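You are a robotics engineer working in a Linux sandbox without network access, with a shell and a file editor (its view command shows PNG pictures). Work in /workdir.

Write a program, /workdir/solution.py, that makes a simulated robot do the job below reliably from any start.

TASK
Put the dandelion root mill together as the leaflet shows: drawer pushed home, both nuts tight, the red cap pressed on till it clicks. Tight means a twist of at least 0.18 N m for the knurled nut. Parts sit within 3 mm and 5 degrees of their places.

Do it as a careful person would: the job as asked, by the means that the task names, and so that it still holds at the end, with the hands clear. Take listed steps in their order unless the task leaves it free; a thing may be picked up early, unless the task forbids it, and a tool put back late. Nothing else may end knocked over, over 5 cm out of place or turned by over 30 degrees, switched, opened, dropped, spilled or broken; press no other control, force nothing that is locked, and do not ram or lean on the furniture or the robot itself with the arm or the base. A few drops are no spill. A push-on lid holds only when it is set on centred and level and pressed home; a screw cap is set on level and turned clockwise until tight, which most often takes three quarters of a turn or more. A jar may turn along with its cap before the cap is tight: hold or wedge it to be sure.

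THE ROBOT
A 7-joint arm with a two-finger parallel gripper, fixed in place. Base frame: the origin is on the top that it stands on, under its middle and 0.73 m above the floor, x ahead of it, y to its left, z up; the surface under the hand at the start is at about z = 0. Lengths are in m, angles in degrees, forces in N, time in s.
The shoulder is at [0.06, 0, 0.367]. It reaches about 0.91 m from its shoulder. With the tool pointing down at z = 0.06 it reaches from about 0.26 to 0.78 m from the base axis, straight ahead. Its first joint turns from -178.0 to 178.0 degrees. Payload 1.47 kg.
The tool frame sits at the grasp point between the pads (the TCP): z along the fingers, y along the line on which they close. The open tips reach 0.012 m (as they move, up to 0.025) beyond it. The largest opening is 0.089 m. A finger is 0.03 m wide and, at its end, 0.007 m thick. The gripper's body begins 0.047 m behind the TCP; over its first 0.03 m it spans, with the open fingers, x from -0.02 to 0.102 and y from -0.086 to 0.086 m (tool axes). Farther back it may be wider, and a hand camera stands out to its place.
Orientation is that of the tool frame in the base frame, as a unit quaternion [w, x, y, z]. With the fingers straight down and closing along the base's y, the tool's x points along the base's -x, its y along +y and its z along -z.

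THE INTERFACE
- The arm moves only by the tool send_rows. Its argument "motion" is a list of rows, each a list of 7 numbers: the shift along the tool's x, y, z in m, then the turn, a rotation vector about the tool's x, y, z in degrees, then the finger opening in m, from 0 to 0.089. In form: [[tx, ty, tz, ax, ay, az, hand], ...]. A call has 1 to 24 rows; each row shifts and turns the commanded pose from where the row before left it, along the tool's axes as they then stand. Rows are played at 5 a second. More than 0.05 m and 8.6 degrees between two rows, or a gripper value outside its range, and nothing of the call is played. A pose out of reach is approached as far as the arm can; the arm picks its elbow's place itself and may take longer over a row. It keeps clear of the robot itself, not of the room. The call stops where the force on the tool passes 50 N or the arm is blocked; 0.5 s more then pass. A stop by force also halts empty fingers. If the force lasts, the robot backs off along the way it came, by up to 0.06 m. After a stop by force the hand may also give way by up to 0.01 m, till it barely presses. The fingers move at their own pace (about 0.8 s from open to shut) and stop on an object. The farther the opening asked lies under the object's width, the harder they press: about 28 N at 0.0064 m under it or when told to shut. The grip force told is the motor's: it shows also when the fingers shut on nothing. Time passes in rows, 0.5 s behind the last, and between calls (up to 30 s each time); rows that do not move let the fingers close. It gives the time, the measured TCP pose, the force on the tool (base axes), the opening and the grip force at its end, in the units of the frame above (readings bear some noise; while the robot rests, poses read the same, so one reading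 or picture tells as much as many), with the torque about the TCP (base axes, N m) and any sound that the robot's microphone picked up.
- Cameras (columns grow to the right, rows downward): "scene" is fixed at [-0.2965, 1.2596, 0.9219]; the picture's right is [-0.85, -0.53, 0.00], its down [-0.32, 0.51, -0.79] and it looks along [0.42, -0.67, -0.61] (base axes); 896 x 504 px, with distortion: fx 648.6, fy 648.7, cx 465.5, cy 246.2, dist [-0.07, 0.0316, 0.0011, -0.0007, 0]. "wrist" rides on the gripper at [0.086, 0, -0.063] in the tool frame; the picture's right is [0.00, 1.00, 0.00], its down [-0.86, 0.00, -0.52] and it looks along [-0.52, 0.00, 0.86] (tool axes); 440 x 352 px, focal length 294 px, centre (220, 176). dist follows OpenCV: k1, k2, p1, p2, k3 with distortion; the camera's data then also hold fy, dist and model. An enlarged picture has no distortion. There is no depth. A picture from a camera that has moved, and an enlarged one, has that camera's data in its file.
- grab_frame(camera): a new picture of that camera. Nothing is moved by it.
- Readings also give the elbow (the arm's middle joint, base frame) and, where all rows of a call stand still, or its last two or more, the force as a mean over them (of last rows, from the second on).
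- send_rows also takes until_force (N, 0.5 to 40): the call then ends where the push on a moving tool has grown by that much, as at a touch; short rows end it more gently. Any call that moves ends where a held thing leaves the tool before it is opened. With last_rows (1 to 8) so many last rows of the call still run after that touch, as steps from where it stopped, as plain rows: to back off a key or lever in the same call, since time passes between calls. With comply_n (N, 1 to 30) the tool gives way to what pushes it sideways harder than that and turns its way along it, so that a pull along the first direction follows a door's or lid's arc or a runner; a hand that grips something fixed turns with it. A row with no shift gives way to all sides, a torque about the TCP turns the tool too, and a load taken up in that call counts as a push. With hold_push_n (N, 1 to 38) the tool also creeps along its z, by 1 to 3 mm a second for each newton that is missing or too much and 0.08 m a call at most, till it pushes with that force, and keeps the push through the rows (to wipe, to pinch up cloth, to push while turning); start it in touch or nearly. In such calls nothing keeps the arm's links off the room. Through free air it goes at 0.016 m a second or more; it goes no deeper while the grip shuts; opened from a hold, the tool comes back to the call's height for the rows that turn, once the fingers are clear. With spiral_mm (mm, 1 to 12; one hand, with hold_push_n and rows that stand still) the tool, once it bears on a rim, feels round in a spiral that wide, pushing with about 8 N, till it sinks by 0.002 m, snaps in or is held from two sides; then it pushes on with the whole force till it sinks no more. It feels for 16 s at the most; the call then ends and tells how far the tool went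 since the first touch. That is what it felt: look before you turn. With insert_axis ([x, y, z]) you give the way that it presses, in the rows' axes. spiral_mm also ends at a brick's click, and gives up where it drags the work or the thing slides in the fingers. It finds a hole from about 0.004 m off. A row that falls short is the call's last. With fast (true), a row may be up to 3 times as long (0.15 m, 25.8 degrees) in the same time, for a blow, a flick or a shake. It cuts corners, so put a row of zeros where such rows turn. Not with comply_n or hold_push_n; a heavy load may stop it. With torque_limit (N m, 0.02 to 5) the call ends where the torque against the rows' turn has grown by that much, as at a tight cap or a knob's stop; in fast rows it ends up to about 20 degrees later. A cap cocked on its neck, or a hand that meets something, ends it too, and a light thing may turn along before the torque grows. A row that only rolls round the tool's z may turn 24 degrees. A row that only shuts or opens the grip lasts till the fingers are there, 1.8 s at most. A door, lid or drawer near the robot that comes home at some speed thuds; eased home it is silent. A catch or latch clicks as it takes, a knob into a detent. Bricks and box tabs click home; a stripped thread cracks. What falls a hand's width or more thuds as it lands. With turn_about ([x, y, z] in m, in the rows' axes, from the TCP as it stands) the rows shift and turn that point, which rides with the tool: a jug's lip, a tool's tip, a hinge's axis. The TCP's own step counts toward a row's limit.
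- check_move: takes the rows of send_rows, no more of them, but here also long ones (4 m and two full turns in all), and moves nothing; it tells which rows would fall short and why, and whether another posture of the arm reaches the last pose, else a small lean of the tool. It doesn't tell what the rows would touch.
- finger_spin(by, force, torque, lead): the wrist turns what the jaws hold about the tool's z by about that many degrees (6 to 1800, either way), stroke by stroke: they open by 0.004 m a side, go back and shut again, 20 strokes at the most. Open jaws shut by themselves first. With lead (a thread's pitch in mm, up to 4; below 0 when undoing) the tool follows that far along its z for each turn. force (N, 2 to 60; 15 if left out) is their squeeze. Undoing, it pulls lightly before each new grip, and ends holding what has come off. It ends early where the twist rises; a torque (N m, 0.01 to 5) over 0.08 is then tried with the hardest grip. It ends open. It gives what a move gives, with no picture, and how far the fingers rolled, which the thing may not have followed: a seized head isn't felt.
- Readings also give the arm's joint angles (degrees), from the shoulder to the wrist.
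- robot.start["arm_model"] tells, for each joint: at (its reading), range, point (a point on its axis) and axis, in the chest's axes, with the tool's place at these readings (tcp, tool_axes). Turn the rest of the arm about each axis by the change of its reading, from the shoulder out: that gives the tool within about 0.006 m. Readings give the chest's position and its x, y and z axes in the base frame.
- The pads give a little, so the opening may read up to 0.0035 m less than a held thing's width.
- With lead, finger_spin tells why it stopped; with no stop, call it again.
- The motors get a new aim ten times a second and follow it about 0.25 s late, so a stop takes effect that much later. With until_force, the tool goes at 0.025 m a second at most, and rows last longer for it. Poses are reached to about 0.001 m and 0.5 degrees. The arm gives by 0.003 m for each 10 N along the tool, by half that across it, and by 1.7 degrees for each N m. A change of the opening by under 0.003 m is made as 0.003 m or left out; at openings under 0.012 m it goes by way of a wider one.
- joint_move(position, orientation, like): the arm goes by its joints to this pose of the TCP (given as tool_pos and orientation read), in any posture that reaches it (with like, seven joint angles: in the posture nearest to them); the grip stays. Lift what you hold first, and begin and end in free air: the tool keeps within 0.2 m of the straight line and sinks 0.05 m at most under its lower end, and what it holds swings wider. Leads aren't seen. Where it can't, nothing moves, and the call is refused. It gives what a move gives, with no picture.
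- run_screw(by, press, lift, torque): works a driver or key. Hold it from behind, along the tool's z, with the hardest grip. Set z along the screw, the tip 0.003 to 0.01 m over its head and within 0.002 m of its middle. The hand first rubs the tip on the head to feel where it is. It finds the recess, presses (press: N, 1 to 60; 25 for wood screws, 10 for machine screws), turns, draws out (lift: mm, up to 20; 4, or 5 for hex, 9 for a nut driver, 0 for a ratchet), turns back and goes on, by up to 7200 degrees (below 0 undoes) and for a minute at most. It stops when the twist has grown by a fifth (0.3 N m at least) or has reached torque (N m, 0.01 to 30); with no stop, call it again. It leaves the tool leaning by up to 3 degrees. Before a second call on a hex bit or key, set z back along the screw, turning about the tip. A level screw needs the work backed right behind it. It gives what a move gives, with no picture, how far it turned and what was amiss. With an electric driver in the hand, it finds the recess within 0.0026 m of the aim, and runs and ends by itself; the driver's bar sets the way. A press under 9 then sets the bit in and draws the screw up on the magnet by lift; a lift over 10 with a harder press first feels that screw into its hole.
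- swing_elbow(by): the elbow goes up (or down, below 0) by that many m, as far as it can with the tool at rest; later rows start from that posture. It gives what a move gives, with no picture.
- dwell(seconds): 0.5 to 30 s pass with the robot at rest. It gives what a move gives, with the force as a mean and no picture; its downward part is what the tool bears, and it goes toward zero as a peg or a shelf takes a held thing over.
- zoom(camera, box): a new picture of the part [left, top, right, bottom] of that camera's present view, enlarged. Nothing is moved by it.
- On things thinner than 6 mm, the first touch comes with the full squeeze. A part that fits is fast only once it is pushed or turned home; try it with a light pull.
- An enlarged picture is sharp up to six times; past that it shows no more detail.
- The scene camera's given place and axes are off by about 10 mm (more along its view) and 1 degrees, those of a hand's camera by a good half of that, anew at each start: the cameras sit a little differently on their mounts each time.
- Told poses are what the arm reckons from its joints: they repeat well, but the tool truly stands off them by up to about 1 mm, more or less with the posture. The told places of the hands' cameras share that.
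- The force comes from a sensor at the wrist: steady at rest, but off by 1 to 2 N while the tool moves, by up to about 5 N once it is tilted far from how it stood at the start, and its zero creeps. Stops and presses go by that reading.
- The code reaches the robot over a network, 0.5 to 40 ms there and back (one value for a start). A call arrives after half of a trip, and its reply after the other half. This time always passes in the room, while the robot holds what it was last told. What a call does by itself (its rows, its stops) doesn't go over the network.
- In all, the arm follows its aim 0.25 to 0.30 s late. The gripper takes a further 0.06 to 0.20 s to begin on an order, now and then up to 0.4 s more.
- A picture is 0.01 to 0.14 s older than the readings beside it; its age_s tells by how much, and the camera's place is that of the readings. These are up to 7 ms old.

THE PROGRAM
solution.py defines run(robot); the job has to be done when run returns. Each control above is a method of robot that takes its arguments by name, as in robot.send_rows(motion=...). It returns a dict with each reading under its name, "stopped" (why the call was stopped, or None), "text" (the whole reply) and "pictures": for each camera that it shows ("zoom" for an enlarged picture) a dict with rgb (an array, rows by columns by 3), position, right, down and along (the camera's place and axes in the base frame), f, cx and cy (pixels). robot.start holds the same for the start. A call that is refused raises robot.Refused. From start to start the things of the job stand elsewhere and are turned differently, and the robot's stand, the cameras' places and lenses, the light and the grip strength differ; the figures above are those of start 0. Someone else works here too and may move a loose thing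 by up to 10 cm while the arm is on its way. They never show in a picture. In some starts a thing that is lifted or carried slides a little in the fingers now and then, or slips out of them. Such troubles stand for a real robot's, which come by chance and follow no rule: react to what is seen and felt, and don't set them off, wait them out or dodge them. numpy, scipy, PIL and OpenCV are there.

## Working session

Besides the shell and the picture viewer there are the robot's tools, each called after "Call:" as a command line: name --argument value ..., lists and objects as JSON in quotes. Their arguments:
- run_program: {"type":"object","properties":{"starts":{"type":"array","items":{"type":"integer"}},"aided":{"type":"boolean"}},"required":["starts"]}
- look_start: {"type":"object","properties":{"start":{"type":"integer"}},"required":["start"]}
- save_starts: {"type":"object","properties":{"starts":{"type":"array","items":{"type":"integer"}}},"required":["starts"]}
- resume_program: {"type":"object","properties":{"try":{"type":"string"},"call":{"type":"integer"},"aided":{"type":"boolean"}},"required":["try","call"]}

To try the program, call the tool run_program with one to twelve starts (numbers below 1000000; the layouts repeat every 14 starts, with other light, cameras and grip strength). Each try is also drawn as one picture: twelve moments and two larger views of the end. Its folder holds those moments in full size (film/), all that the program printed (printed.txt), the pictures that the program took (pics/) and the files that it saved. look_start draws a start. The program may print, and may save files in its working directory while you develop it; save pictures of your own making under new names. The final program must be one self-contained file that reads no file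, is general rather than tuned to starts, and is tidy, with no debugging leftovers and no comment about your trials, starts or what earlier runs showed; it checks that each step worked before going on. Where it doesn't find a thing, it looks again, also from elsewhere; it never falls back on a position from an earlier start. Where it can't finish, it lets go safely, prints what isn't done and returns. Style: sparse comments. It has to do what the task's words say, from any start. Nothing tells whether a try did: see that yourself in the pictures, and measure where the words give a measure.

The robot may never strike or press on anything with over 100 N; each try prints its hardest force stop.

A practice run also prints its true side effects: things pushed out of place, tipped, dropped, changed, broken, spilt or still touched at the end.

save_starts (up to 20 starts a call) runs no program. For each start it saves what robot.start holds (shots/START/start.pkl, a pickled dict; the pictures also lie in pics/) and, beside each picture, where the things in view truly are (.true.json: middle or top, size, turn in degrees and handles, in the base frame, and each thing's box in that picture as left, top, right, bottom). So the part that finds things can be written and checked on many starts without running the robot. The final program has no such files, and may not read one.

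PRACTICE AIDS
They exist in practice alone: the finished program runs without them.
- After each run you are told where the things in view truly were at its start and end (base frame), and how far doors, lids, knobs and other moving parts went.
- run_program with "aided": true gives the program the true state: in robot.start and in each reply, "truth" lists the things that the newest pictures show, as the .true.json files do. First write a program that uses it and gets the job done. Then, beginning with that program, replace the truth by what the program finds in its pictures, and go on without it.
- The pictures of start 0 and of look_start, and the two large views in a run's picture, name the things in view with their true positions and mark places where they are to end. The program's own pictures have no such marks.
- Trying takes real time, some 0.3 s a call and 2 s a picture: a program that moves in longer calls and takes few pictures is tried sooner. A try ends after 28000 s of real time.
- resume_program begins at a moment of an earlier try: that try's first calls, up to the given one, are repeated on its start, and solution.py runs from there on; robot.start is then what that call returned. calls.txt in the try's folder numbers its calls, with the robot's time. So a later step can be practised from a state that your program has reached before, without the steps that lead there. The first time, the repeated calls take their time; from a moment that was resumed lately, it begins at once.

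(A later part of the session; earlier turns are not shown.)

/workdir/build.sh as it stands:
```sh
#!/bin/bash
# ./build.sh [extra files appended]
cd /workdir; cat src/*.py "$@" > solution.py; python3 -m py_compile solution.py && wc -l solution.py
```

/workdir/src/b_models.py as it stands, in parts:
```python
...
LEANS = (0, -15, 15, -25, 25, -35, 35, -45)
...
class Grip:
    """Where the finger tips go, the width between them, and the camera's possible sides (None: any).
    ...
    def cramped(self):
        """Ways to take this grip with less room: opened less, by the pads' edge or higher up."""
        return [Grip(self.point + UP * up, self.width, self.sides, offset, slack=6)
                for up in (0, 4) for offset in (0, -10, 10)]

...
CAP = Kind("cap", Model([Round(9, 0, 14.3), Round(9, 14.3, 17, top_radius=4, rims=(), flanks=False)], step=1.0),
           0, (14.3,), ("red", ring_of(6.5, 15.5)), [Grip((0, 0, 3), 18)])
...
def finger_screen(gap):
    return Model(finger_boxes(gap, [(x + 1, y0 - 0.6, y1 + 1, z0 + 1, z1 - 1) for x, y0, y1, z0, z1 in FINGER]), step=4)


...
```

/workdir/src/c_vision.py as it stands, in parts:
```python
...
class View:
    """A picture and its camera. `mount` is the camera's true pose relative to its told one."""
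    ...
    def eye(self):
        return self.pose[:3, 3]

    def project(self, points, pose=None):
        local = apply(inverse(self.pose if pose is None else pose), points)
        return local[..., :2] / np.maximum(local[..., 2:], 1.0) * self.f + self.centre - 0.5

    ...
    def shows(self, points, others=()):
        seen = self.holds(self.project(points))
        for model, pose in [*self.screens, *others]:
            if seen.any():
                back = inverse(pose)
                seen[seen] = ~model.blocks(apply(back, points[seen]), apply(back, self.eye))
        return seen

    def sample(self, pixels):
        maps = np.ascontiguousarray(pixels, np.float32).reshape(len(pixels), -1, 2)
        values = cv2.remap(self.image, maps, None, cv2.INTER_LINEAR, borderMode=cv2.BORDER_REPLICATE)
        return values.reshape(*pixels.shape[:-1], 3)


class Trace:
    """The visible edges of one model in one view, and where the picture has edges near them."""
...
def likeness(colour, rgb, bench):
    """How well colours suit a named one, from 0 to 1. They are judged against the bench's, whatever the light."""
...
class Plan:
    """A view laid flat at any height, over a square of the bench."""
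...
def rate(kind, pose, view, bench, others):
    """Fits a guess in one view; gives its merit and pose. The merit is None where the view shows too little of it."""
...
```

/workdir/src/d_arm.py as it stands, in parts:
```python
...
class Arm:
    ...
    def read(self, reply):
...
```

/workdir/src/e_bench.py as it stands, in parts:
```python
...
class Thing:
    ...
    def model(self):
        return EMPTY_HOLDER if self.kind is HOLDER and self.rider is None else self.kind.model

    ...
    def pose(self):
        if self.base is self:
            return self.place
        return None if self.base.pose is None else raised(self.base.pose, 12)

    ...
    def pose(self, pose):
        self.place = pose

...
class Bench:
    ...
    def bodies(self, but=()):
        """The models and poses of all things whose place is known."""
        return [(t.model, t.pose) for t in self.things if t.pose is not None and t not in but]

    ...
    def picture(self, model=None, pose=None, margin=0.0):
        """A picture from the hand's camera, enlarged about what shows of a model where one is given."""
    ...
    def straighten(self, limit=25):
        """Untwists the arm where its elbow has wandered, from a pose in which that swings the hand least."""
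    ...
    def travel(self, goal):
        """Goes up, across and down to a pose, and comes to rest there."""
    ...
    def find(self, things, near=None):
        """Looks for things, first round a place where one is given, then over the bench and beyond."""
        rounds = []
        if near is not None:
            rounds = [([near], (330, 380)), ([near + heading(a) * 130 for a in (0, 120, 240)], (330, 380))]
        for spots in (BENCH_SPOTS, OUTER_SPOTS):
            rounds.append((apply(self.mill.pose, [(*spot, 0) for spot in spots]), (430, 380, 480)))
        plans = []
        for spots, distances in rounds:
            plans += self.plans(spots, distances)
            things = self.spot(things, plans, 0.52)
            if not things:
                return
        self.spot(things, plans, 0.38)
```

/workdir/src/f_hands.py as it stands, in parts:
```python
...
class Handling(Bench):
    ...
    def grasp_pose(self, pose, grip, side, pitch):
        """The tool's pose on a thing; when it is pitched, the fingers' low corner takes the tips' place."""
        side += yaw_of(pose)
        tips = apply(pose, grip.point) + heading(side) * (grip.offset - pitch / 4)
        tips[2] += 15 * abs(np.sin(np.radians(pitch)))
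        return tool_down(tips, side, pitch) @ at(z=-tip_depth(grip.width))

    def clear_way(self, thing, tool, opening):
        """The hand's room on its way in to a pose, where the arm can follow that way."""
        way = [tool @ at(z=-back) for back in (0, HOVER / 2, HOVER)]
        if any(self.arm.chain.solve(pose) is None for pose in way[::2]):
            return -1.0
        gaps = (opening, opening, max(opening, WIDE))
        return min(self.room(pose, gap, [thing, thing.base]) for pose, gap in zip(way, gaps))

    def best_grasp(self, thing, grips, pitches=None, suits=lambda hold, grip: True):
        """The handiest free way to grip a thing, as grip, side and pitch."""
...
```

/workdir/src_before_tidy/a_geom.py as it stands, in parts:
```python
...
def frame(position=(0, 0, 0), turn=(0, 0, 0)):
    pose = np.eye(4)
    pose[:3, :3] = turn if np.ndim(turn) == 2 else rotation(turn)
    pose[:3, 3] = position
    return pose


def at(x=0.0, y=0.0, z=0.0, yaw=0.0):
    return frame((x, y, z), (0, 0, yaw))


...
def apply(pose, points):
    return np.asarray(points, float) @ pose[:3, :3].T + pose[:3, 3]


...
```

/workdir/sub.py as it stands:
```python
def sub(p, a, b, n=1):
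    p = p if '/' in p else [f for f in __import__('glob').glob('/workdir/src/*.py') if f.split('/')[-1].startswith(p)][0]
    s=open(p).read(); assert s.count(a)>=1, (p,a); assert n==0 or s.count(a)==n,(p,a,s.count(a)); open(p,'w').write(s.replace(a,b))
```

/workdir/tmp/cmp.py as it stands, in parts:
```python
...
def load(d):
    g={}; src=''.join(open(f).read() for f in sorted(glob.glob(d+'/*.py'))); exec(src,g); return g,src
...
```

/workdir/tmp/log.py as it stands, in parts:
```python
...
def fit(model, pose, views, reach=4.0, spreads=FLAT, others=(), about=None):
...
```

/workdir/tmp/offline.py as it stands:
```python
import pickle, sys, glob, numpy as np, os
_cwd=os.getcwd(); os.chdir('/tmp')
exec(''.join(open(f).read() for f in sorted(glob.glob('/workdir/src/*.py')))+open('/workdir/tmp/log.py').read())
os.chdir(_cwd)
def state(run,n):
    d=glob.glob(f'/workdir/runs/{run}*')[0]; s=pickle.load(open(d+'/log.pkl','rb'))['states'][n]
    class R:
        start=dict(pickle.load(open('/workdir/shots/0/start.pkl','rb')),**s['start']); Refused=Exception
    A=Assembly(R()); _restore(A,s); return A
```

View /workdir/tmp/o.png

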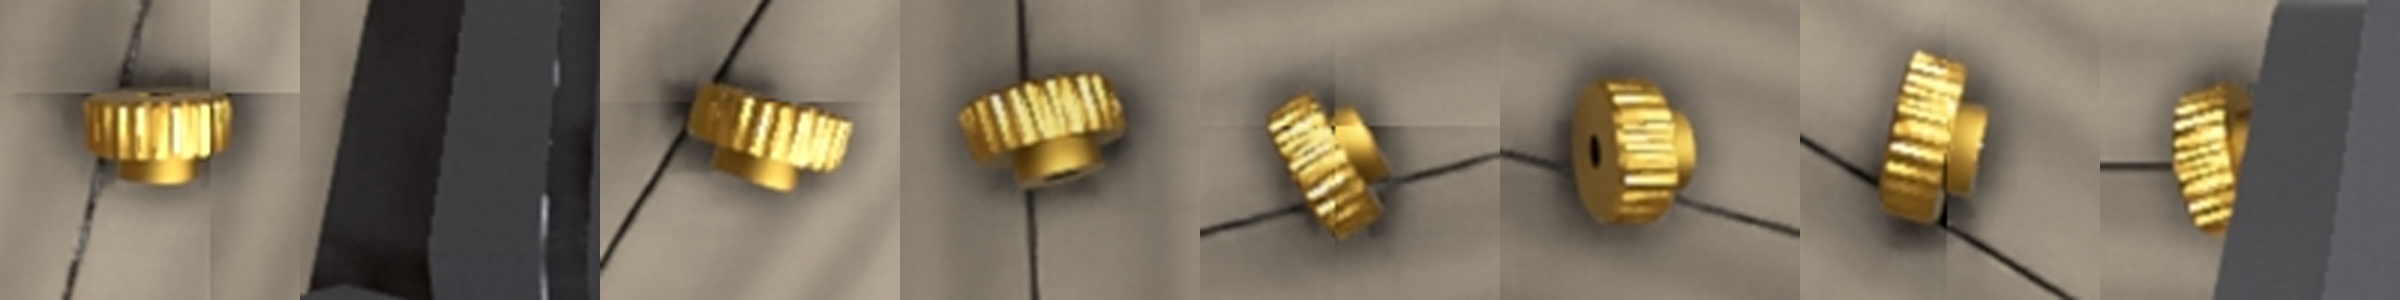

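```bash
cd /workdir; cat > tmp/ed.py <<'EOF'
from sub import sub
sub('b', '''        self.part, self.rest, self.falls, self.rightings = self, np.eye(4), [], []
''', '''        self.part, self.rest, self.falls, self.rightings = self, np.eye(4), [], []

    def askew_grips(self):
        """Grips across a small thing from every side, for when its own sides can't be reached."""
        grips = []
        for side in range(0, 180, 15) if self.period and self.model.radius < 35 else ():
            points = apply(at(yaw=-side), self.model.cloud)
            middle = apply(at(yaw=side), (points.min(0) + points.max(0)) / 2)
            grips.append(Grip((*middle[:2], 2.5), np.ptp(points[:, 1]), (side, side + 180), slack=10))
        return grips
''')
sub('f', '''            cramped = [way for grip in grips for way in grip.cramped()]
            option = self.best_grasp(thing, grips, LEANS) or self.best_grasp(thing, cramped, LEANS)
''', '''            cramped = [way for grip in grips for way in grip.cramped()]
            option = (self.best_grasp(thing, grips, LEANS) or self.best_grasp(thing, cramped, LEANS)
                      or self.best_grasp(thing, thing.kind.askew_grips(), (*LEANS, -55)))
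''')
sub('e', '''        if tool is not None:
            self.travel(tool)
        return tool is not None
''', '''        if tool is None:
            return False
        try:
            self.travel(tool)
        except Trouble:
            if self.arm.stopped:
                raise
            self.straighten()
            return False
        return True
''')
sub('e', '''            if merit > least:
                thing.pose, thing.kind = pose, kind
''', '''            if pose is not None and merit + 0.12 * thing.expected_at(pose) > least:
                thing.pose, thing.kind = pose, kind
''')
sub('e', '''    def lose(self, near):
''', '''    def expected_at(self, pose):
        return self.near is not None and not self.misses and np.linalg.norm(pose[:3, 3] - self.near) < 70

    def lose(self, near):
''')
EOF
./py tmp/ed.py; cat > tmp/t.py <<'EOF'
exec(open('/workdir/tmp/offline.py').read())
import time
A=state('043_start83',418)
cap=A.cap; cap.kind=CAP.falls[0]
for y in (230,216,205,195,185):
    row=[]
    for yaw in (0,22,47,68):
        cap.pose=at(69,y,0,yaw)@frame(-cap.model.middle*(1,1,0))
        g=cap.kind.spare_grips+cap.kind.grips; t0=time.time()
        o=A.best_grasp(cap,g,LEANS); tag='n'
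        if o is None: o=A.best_grasp(cap,[w for x in g for w in x.cramped()],LEANS); tag='c'
        if o is None: o=A.best_grasp(cap,cap.kind.askew_grips(),(*LEANS,-55)); tag='a'
        row.append(f'{time.time()-t0:.0f}s '+('-' if o is None else f'{tag} side {(o[1]+yaw)%360} p {o[2]} w {o[0].width:.1f} room {A.clear_way(cap,A.grasp_pose(cap.pose,*o),o[0].opening):.0f}'))
    print(y,' | '.join(row),flush=True)
EOF
./py tmp/t.py; grep -B1 -A4 NOTFREE runs/043_start8[589]/log.txt runs/043_start91/log.txt | cut -c1-200; sed -n 318,330p runs/043_start91/calls.txt | cut -c1-200
```

```text
230 0s n side 90 p 35 w 17.0 room 14 | 0s n side 112 p 35 w 17.0 room 6 | 1s a side 92 p 35 w 22.8 room 13 | 0s n side 68 p 35 w 18.0 room 5
216 0s n side 90 p 35 w 17.0 room 7 | 1s c side 112 p 35 w 17.0 room 3 | 1s a side 92 p 35 w 22.8 room 5 | 1s c side 68 p 35 w 18.0 room 2
205 1s c side 90 p 35 w 17.0 room 6 | 1s - | 1s - | 1s -
195 1s - | 1s - | 1s - | 1s -
185 1s - | 1s - | 1s - | 1s -
runs/043_start85/log.txt-0 == finding the mill (t=0 real=0)
runs/043_start85/log.txt:1 NOTFREE 18 travel look_at
runs/043_start85/log.txt-18 mill [524.3 0.5 -0.3] -44.9 mount [-3.9 -1.5 -8.4] [0.3 0.1 0.1]
runs/043_start85/log.txt-18 == finding the parts (t=55 real=136)
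runs/043_start85/log.txt-18 find
runs/043_start85/log.txt-53 found
--
runs/043_start88/log.txt-25 find
runs/043_start88/log.txt:111 NOTFREE 36 travel look_at
runs/043_start88/log.txt-119 found
runs/043_start88/log.txt-119 == the drawer in its slot (t=164 real=360)
runs/043_start88/log.txt-124 inspect True pic 124 share 0.68 [0.1 0.3 -0.3] [0 0 0.1] 
runs/043_start88/log.txt-128 grip [-20.8 -1.4 58.1] gap 10.8 q [-10.4 45.3]
--
runs/043_start89/log.txt-0 == finding the mill (t=0 real=0)
runs/043_start89/log.txt:1 NOTFREE 12 straighten locate_mill
runs/043_start89/log.txt-20 mill [595.4 -70.3 -0.1] -44.9 mount [-6. 7.3 -2.8] [-0.5 -0.6 0.4]
runs/043_start89/log.txt-20 == finding the parts (t=52 real=139)
runs/043_start89/log.txt-20 find
runs/043_start89/log.txt-57 found
--
runs/043_start91/log.txt-0 == finding the mill (t=0 real=0)
runs/043_start91/log.txt:1 NOTFREE 14 straighten locate_mill
runs/043_start91/log.txt-2 TROUBLE the arm didn't get where it was sent (out of reach)
runs/043_start91/log.txt-21 mill [320.3 371.7 -0.5] -0.0 mount [6. -0.6 -2.1] [0.1 -0.3 -0.1]
runs/043_start91/log.txt-21 == finding the parts (t=54 real=131)
runs/043_start91/log.txt-21 find
318 536.4 s send_rows
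319 536.4 s zoom
320 536.4 s zoom
321 536.4 s zoom
322 536.4 s zoom
323 538.2 s send_rows
324 539.2 s dwell
325 541.0 s send_rows
326 542.9 s joint_move
327 548.3 s send_rows
328 550.9 s send_rows
329 551.9 s dwell
330 553.9 s send_rows
```

```bash
cd /workdir; cat > tmp/ed.py <<'EOF'
from sub import sub
sub('f', "thing.kind.askew_grips(), (*LEANS, -55)))", "thing.kind.askew_grips(), LEANS))")
EOF
./py tmp/ed.py; for f in runs/04[03]_*/log.txt runs/037_*/log.txt; do echo -n "$(basename $(dirname $f)):$(grep -m1 '== the drawer in' $f | cut -d' ' -f1) "; done; echo; cat > tmp/t.py <<'EOF'
exec(open('/workdir/tmp/offline.py').read())
d=pickle.load(open('/workdir/runs/043_start88/log.pkl','rb'))
A=state('043_start88',119)
plans=[]
for e in d['extra']:
    if e['n']<120:
        v=View(e['pic'],A.mount,[(finger_screen(round(e['gap'])),e['tool'])]); plans.append(Plan(v,v.eye,420))
print(len(plans))
for t in A.loose:
    ms=[rate(t.kind,t.pose,p.view,A.colour,A.fixtures+A.bodies([t,t.rider]))[0] for p in plans]
    print(t.kind.name,t.pose[:2,3].round(),[None if m is None else round(m,2) for m in ms])
ims=[cv2.resize(np.asarray(p.view.picture['rgb'])[:,:,::-1],None,fx=.7,fy=.7,interpolation=cv2.INTER_AREA) for p in plans[:6]]
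cv2.imwrite('/workdir/tmp/o.png',np.vstack([np.hstack(ims[:3]),np.hstack(ims[3:6])]))
EOF
./py tmp/t.py
```

```text
040_start70:54 040_start71:52 040_start72:53 040_start73:54 040_start74:56 040_start75:55 040_start76:53 040_start77:54 040_start78:56 040_start79:57 040_start80:111 040_start81:115 043_start82:52 043_start83:54 043_start84:52 043_start85:53 043_start86:51 043_start87:59 043_start88:119 043_start89:57 043_start90:55 043_start91:56 043_start92:56 043_start93:52 037_start58:118 037_start59:58 037_start60:55 037_start61:57 037_start62:52 037_start63:55 037_start64:53 037_start65:53 037_start66:57 037_start67:56 037_start68:52 037_start69:54 
13
drawer [356. 501.] [None, 0.75, 0.79, None, None, None, None, None, None, None, 0.76, None, None]
spindle holder [551. 415.] [None, None, 0.6, 0.7, 0.55, None, None, None, None, None, 0.72, 0.65, None]
hopper [226. 422.] [0.77, 0.76, None, 0.8, None, None, None, None, 0.89, 0.77, None, None, None]
bridge [540. 206.] [None, None, 0.8, 0.7, None, None, 0.75, None, None, None, None, None, None]
crank [634. 389.] [None, None, 0.54, 0.47, 0.6, 0.44, None, None, None, None, None, 0.51, None]
ring burr [636. 113.] [None, None, None, 0.43, 0.43, None, 0.55, None, None, None, None, 0.62, None]
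nut [444. 232.] [0.57, None, 0.59, 0.53, None, None, 0.74, 0.75, None, None, 0.44, None, None]
nut [763. 243.] [None, None, None, None, 0.54, 0.63, 0.71, None, None, None, None, 0.55, 0.47]
collar [295. 158.] [0.59, 0.5, 0.69, None, None, None, None, 0.66, 0.63, None, None, None, None]
cap [422. 186.] [0.76, None, 0.75, 0.82, None, None, 0.86, 0.79, None, None, 0.76, None, None]
```

View /workdir/tmp/o.png

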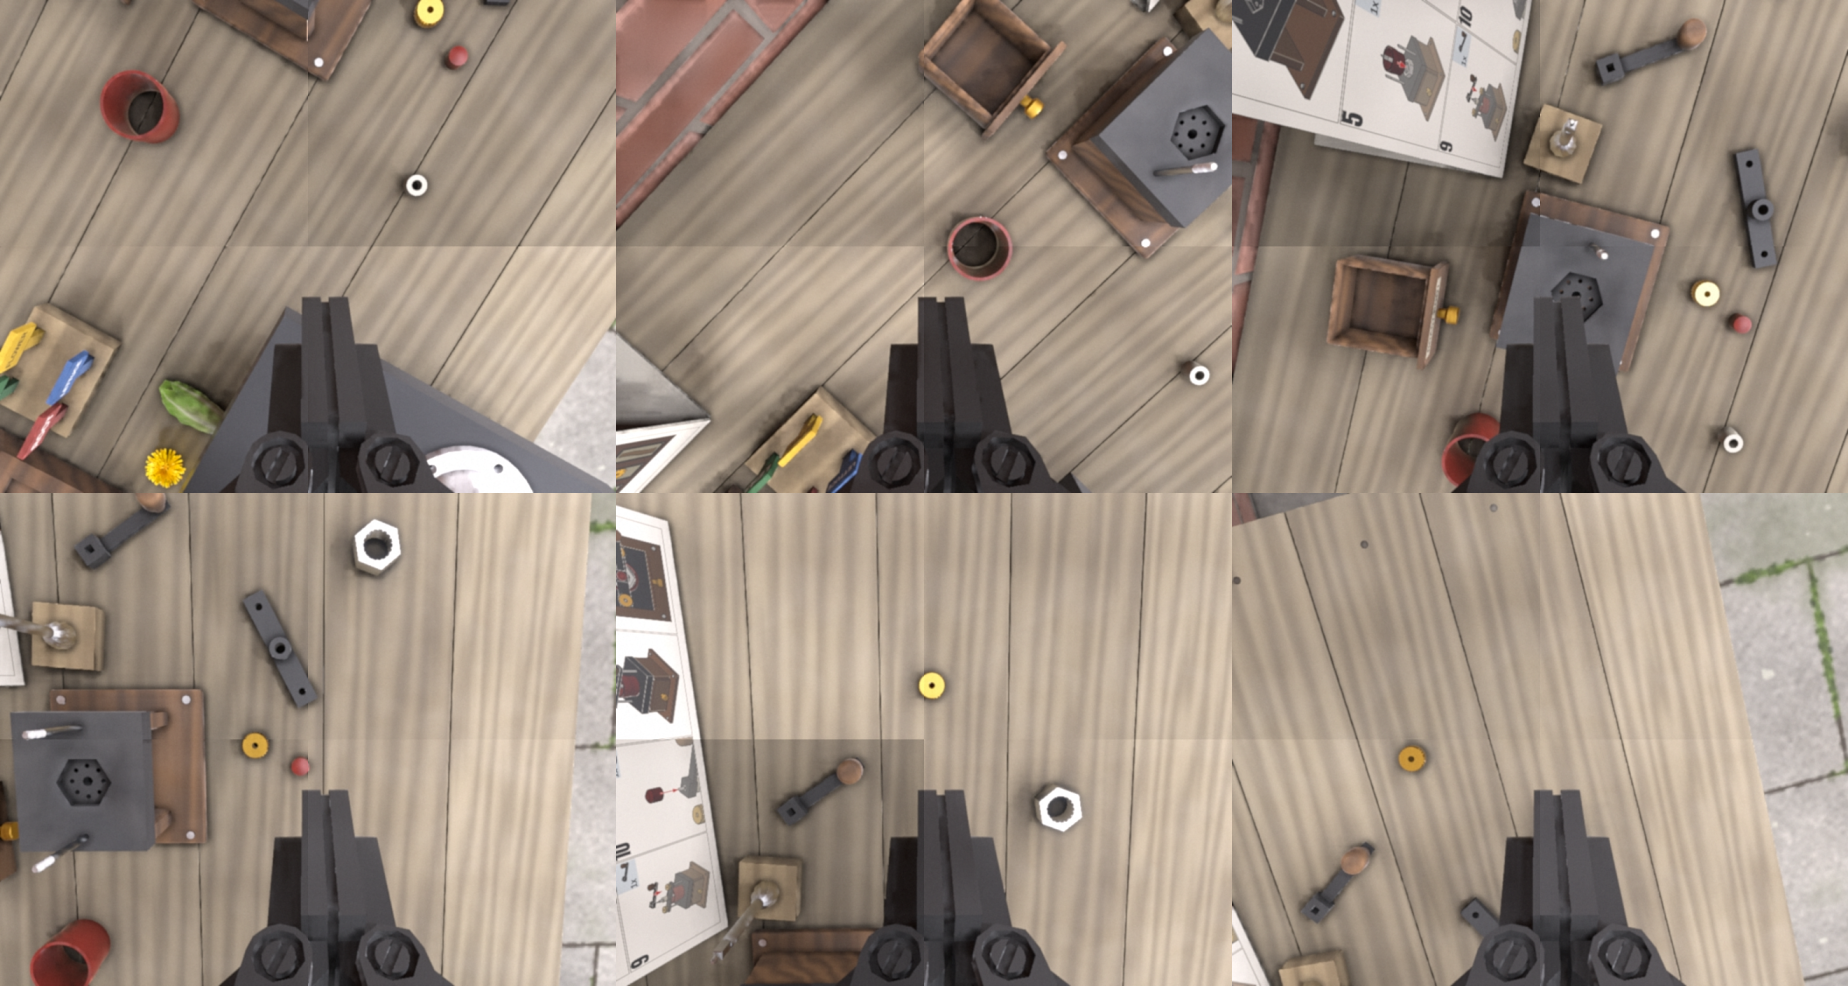

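```bash
cd /workdir; cat > tmp/marg.py <<'EOF'
exec(open('/workdir/tmp/offline.py').read())
import cv2; cv2.setNumThreads(1)
runs=sorted(r for p in ('031','032','037','040','043') for r in glob.glob(f'/workdir/runs/{p}_*'))[int(sys.argv[1])::2]
out=[]
for r in runs:
    d=pickle.load(open(r+'/log.pkl','rb')); ns=sorted(d['states'])
    n=[k for k in ns if d['states'][k]['left']==15]
    if not n or not d['extra']: continue
    try: A=state(os.path.basename(r),n[0])
    except Exception as e: print(r,e); continue
    views=[View(e['pic'],A.mount,[(finger_screen(round(e['gap'])),e['tool'])]) for e in d['extra'][:5]]
    for t in A.loose:
        if t.pose is None: print(r,'missing',t.kind.name); continue
        others=A.fixtures+A.bodies([t,t.rider])
        for k,v in enumerate(views):
            if Trace(v,t.kind.model,t.pose,others).share<0.6: continue
            pose,share=fit(t.kind.model,t.pose,[v],3,t.kind.freedom,others)
            sp=apply(pose,t.kind.paint[1]); sp=sp[v.shows(sp,others)]
            if not len(sp): continue
            rgb=v.sample(v.project(sp))
            out.append(dict(run=os.path.basename(r),name=t.kind.name,k=k,share=share,rgb=rgb,bench=A.colour,col=t.kind.paint[0],id=A.loose.index(t),px=v.project(sp)))
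pickle.dump(out,open(f'/workdir/tmp/marg{sys.argv[1]}.pkl','wb'))
EOF
(./py tmp/marg.py 0 > tmp/l0.txt 2>&1 &); ./py tmp/marg.py 1; sleep 15; cat tmp/l0.txt; cat > tmp/t.py <<'EOF'
exec(open('/workdir/devlib.py').read())
from collections import defaultdict
o=pickle.load(open('/workdir/tmp/marg0.pkl','rb'))+pickle.load(open('/workdir/tmp/marg1.pkl','rb'))
G=defaultdict(list)
for e in o: G[e['name'],e['run'],e['id']].append((e['share'],likeness(e['col'],e['rgb'],e['bench']).mean()))
N=defaultdict(list)
for (n,r,i),v in G.items():
    v=np.array(v); N[n].append(((v[:,0]*(0.4+0.6*v[:,1])).mean(),*v.mean(0),r))
for n,v in N.items():
    v.sort(); print(n,len(v),'median',np.median([x[:3] for x in v],0),'worst',[(round(float(a),2),round(float(b),2),round(float(c),2),r[9:]) for a,b,c,r in v[:4]])
EOF
./py tmp/t.py
```

```text
drawer 58 median [0.76 0.82 0.91] worst [(0.56, 0.57, 0.97, '74'), (0.59, 0.61, 0.94, '55'), (0.61, 0.65, 0.91, '85'), (0.65, 0.69, 0.91, '72')]
spindle holder 58 median [0.7  0.75 0.89] worst [(0.56, 0.62, 0.83, '74'), (0.59, 0.65, 0.85, '71'), (0.6, 0.64, 0.89, '85'), (0.6, 0.66, 0.86, '43')]
hopper 58 median [0.87 0.89 0.98] worst [(0.56, 0.6, 0.85, '64'), (0.61, 0.62, 0.98, '66'), (0.61, 0.62, 0.98, '78'), (0.69, 0.7, 0.98, '82')]
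bridge 58 median [0.81 0.82 0.99] worst [(0.59, 0.59, 0.99, '73'), (0.62, 0.62, 0.99, '45'), (0.67, 0.67, 0.99, '77'), (0.72, 0.73, 0.98, '67')]
crank 56 median [0.66 0.68 0.99] worst [(0.46, 0.46, 0.99, '80'), (0.49, 0.56, 0.79, '81'), (0.53, 0.54, 0.99, '88'), (0.54, 0.54, 0.99, '41')]
ring burr 58 median [0.81 0.81 1.  ] worst [(0.43, 0.43, 1.0, '88'), (0.64, 0.64, 1.0, '40'), (0.64, 0.64, 1.0, '38'), (0.64, 0.64, 1.0, '72')]
nut 116 median [0.85 0.85 1.  ] worst [(0.51, 0.52, 0.98, '85'), (0.54, 0.54, 1.0, '37'), (0.54, 0.54, 1.0, '88'), (0.56, 0.59, 0.93, '88')]
collar 58 median [0.87 0.9  0.95] worst [(0.56, 0.64, 0.68, '77'), (0.59, 0.6, 0.99, '88'), (0.67, 0.73, 0.78, '67'), (0.71, 0.74, 0.93, '42')]
cap 58 median [0.87 0.89 0.98] worst [(0.71, 0.72, 0.97, '64'), (0.72, 0.73, 0.98, '40'), (0.73, 0.74, 0.99, '38'), (0.76, 0.78, 0.92, '60')]
```

```bash
cd /workdir; sed -i 's/self.spot(things, plans, 0.38)/self.spot(things, plans, 0.35)/' src/e_bench.py; cat resume.sh; ./resume.sh 043_start83:352; sed -n 350,355p runs/043_start83/calls.txt
```

```text
#!/bin/bash
# ./resume.sh run:call [run:call ...] [extra.py] : dev build that resumes from the states logged at those calls
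cd /workdir; python3 - "$@" <<'P'
import sys,glob,pickle,base64
S=[]
for a in sys.argv[1:]:
    if ':' in a:
        r,n=a.split(':'); s=pickle.load(open(glob.glob(f'runs/{r}*')[0]+'/log.pkl','rb'))['states'][int(n)]; s['n']=int(n); S.append(s)
open('tmp/resume.py','w').write(f"import base64\n_RESUMES = _pk.loads(base64.b64decode({base64.b64encode(pickle.dumps(S))!r}))\n")
P
./build.sh tmp/log.py tmp/resume.py $(for a in "$@"; do [[ $a == *.py ]] && echo $a; done)
2049 solution.py
350 877.5 s send_rows
351 879.7 s send_rows
352 880.7 s dwell
353 883.5 s send_rows
354 884.5 s dwell
355 885.6 s send_rows
```

Call:
resume_program --try "043_start83" --call 352

```text
start 83: the program ran to its end; ended at 1118 s after 167 calls; force stops 0; side effects: none; picture: runs/044_start83/film.png
truly, at the start (base frame, m): grounds drawer middle [0.202, 0.278, 0.024], turned 10.0 degrees; ring burr middle [0.515, 0.22, 0.011], turned -55.0 degrees; burr spindle middle [0.585, 0.355, 0.073], turned 6.0 degrees; mill hopper middle [0.105, 0.403, 0.023], turned 147.0 degrees; bearing bridge middle [0.794, 0.266, 0.01], turned -93.0 degrees; spacer collar middle [0.491, 0.122, 0.008], turned 95.0 degrees; mill crank middle [0.748, 0.401, 0.017], turned 139.0 degrees; knurled nut middle [0.647, 0.278, 0.008], turned -13.0 degrees; knurled nut middle [0.314, 0.219, 0.008], turned -118.0 degrees; spindle cap middle [0.053, 0.259, 0.009], turned -56.0 degrees; flower sign middle [-0.025, 0.415, 0.038], turned 0.0 degrees; lettuce sign middle [-0.025, 0.359, 0.038], turned 0.0 degrees; leaf sign middle [-0.085, 0.415, 0.038], turned 0.0 degrees; root sign middle [-0.085, 0.359, 0.038], turned 0.0 degrees; sign holder middle [-0.055, 0.387, 0.01], turned 0.0 degrees
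truly, at the end (base frame, m): grounds drawer middle [0.42, 0.353, 0.034], turned 0.0 degrees; ring burr middle [0.42, 0.372, 0.085], turned -60.0 degrees; burr spindle middle [0.42, 0.373, 0.127], turned 90.0 degrees; mill hopper middle [0.42, 0.373, 0.105], turned 99.0 degrees; bearing bridge middle [0.419, 0.373, 0.138], turned 180.0 degrees; spacer collar middle [0.419, 0.373, 0.156], turned 122.0 degrees; mill crank middle [0.46, 0.373, 0.179], turned 0.0 degrees; knurled nut middle [0.467, 0.372, 0.143], turned -30.0 degrees; knurled nut middle [0.373, 0.372, 0.144], turned -56.0 degrees; spindle cap middle [0.42, 0.373, 0.188], turned -108.0 degrees; spindle holder middle [0.585, 0.355, 0.01], turned 6.0 degrees; mill leaflet middle [0.726, 0.592, 0.133], turned 0.0 degrees
The mill is put together.
```

```bash
cd /workdir; cut -c1-200 runs/044_start83/log.txt | grep -v elbow | head -70
```

```text
353 == the cap (t=0 real=0)
353 find
418 found ('cap', 90, '[-355.9 -164.4 0.6] yaw 47.8 lean 0.0')
418 shift cap
423 inspect True pic 423 share 0.88 [0.5 1. 0] [0 0 -1.6] FALL 90
427 grip [9.4 -5.1 32.3] gap 22.3 q [-6.6 -4.3]
428 put_aside
431 hold True pic 431 share 0.91 [10 -3.5 32.7] turn [0.5 -1.1 3.2] gap 22.1 q [-12.9 -6.7]
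433 send_r10 until=3 m=[-271. -64.9 32.9] F=[0.2 -0.4 0] Tz=0.01 g=22.1 F!
440 inspect True pic 440 share 0.84 [13.7 -0.6 0] [0 0 177.1] FALL 90
445 inspect True pic 445 share 0.99 [15.1 -0.5 0] [0 0 179.9] FALL 90
450 inspect True pic 450 share 0.84 [0.6 -0.4 0] [0 0 -0.1] FALL 90
454 grip [-16.4 0 27.6] gap 17.7 q [-0.9 31.5]
455 stand_up
462 send_r10 until=3 m=[168.2 -135.7 28.8] F=[0.3 -0.2 1.1] Tz=0.05 g=17.7 F!
468 find
475 found ('cap', 0, '[174. -131. 0.6] yaw 2.2 lean 0.0')
480 inspect True pic 480 share 0.99 [-0.2 -0.9 -1.1] [0 0 0] 
484 grip [0.3 0 27.9] gap 17.9 q [-11.4 -2.3]
488 hold True pic 488 share 0.98 [-0.4 1.1 28.3] turn [0 -0.2 0] gap 17.9 q [-5.6 0.1]
490 tip pic 490 share 0.95 [-0.1 0.7 66.] yaw -0.8 lean 0.0
493 send_r12 until=4 m=[0.1 1.8 213.5] F=[-0.1 -0.4 0.3] Tz=0.02 g=17.9 F!
495 send_r7 until=8 m=[0.1 1.9 213.1] F=[-0.1 0.2 -0.1] Tz=0.02 g=17.9 F!
496 hold True pic 496 share 1.00 [-1.3 0.5 28.2] turn [0 -1.7 0] gap 17.9 q [-5.1 0.2]
497 send_r1 hold_=9,spira=4 m=[-0.4 2.1 207.5] F=[-0.4 -0.6 1.4] Tz=0.01 g=17.9 went: [-0.0005, -0.0003, -0.0057] | SANK
498 lowered [-0.8 0.9 179.3] yaw 29.9 lean 1.3
502 seen pic 502 share 0.98 [0.2 1.1 179.7] yaw 29.7 lean 1.0
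502 == the cap pressed on (t=1100 real=225)
506 send_r9 until=3 m=[-0.3 0.7 222.7] F=[-0.1 -0.2 0.4] Tz=0.01 g=0.0 F!
507 send_r1 m=[-0.1 0.9 222.6] F=[-0.7 -0.9 3.4] Tz=0.01 g=0.0 
508 send_r1 m=[0.1 1.2 222.5] F=[-2.7 -3. 8.6] Tz=0.02 g=0.0 
509 send_r1 m=[0 1.2 222.5] F=[-2.9 -3.1 11.7] Tz=0.02 g=0.0 
510 send_r1 m=[0 1.2 222.4] F=[-3.4 -4.1 16.4] Tz=0.02 g=0.0 
511 send_r1 m=[-0.1 1.1 222.3] F=[-3.4 -4.2 19.1] Tz=0.02 g=0.0 
512 send_r1 m=[0.1 1.1 222.2] F=[-5.8 -5.1 24.] Tz=0.02 g=0.0 
513 send_r1 m=[-0.1 0.8 222.] F=[-3.9 -4.9 26.2] Tz=0.03 g=0.0 
514 send_r1 m=[-0.4 0.7 221.5] F=[-5.5 -6.3 29.6] Tz=0.03 g=0.0 heard: snap
515 == the crank in line with the bridge (t=1114 real=248)
519 end t 1117.5 real 251 MB 239
```

```bash
cd /workdir; ./build.sh tmp/log.py
```

```text
2047 solution.py
```

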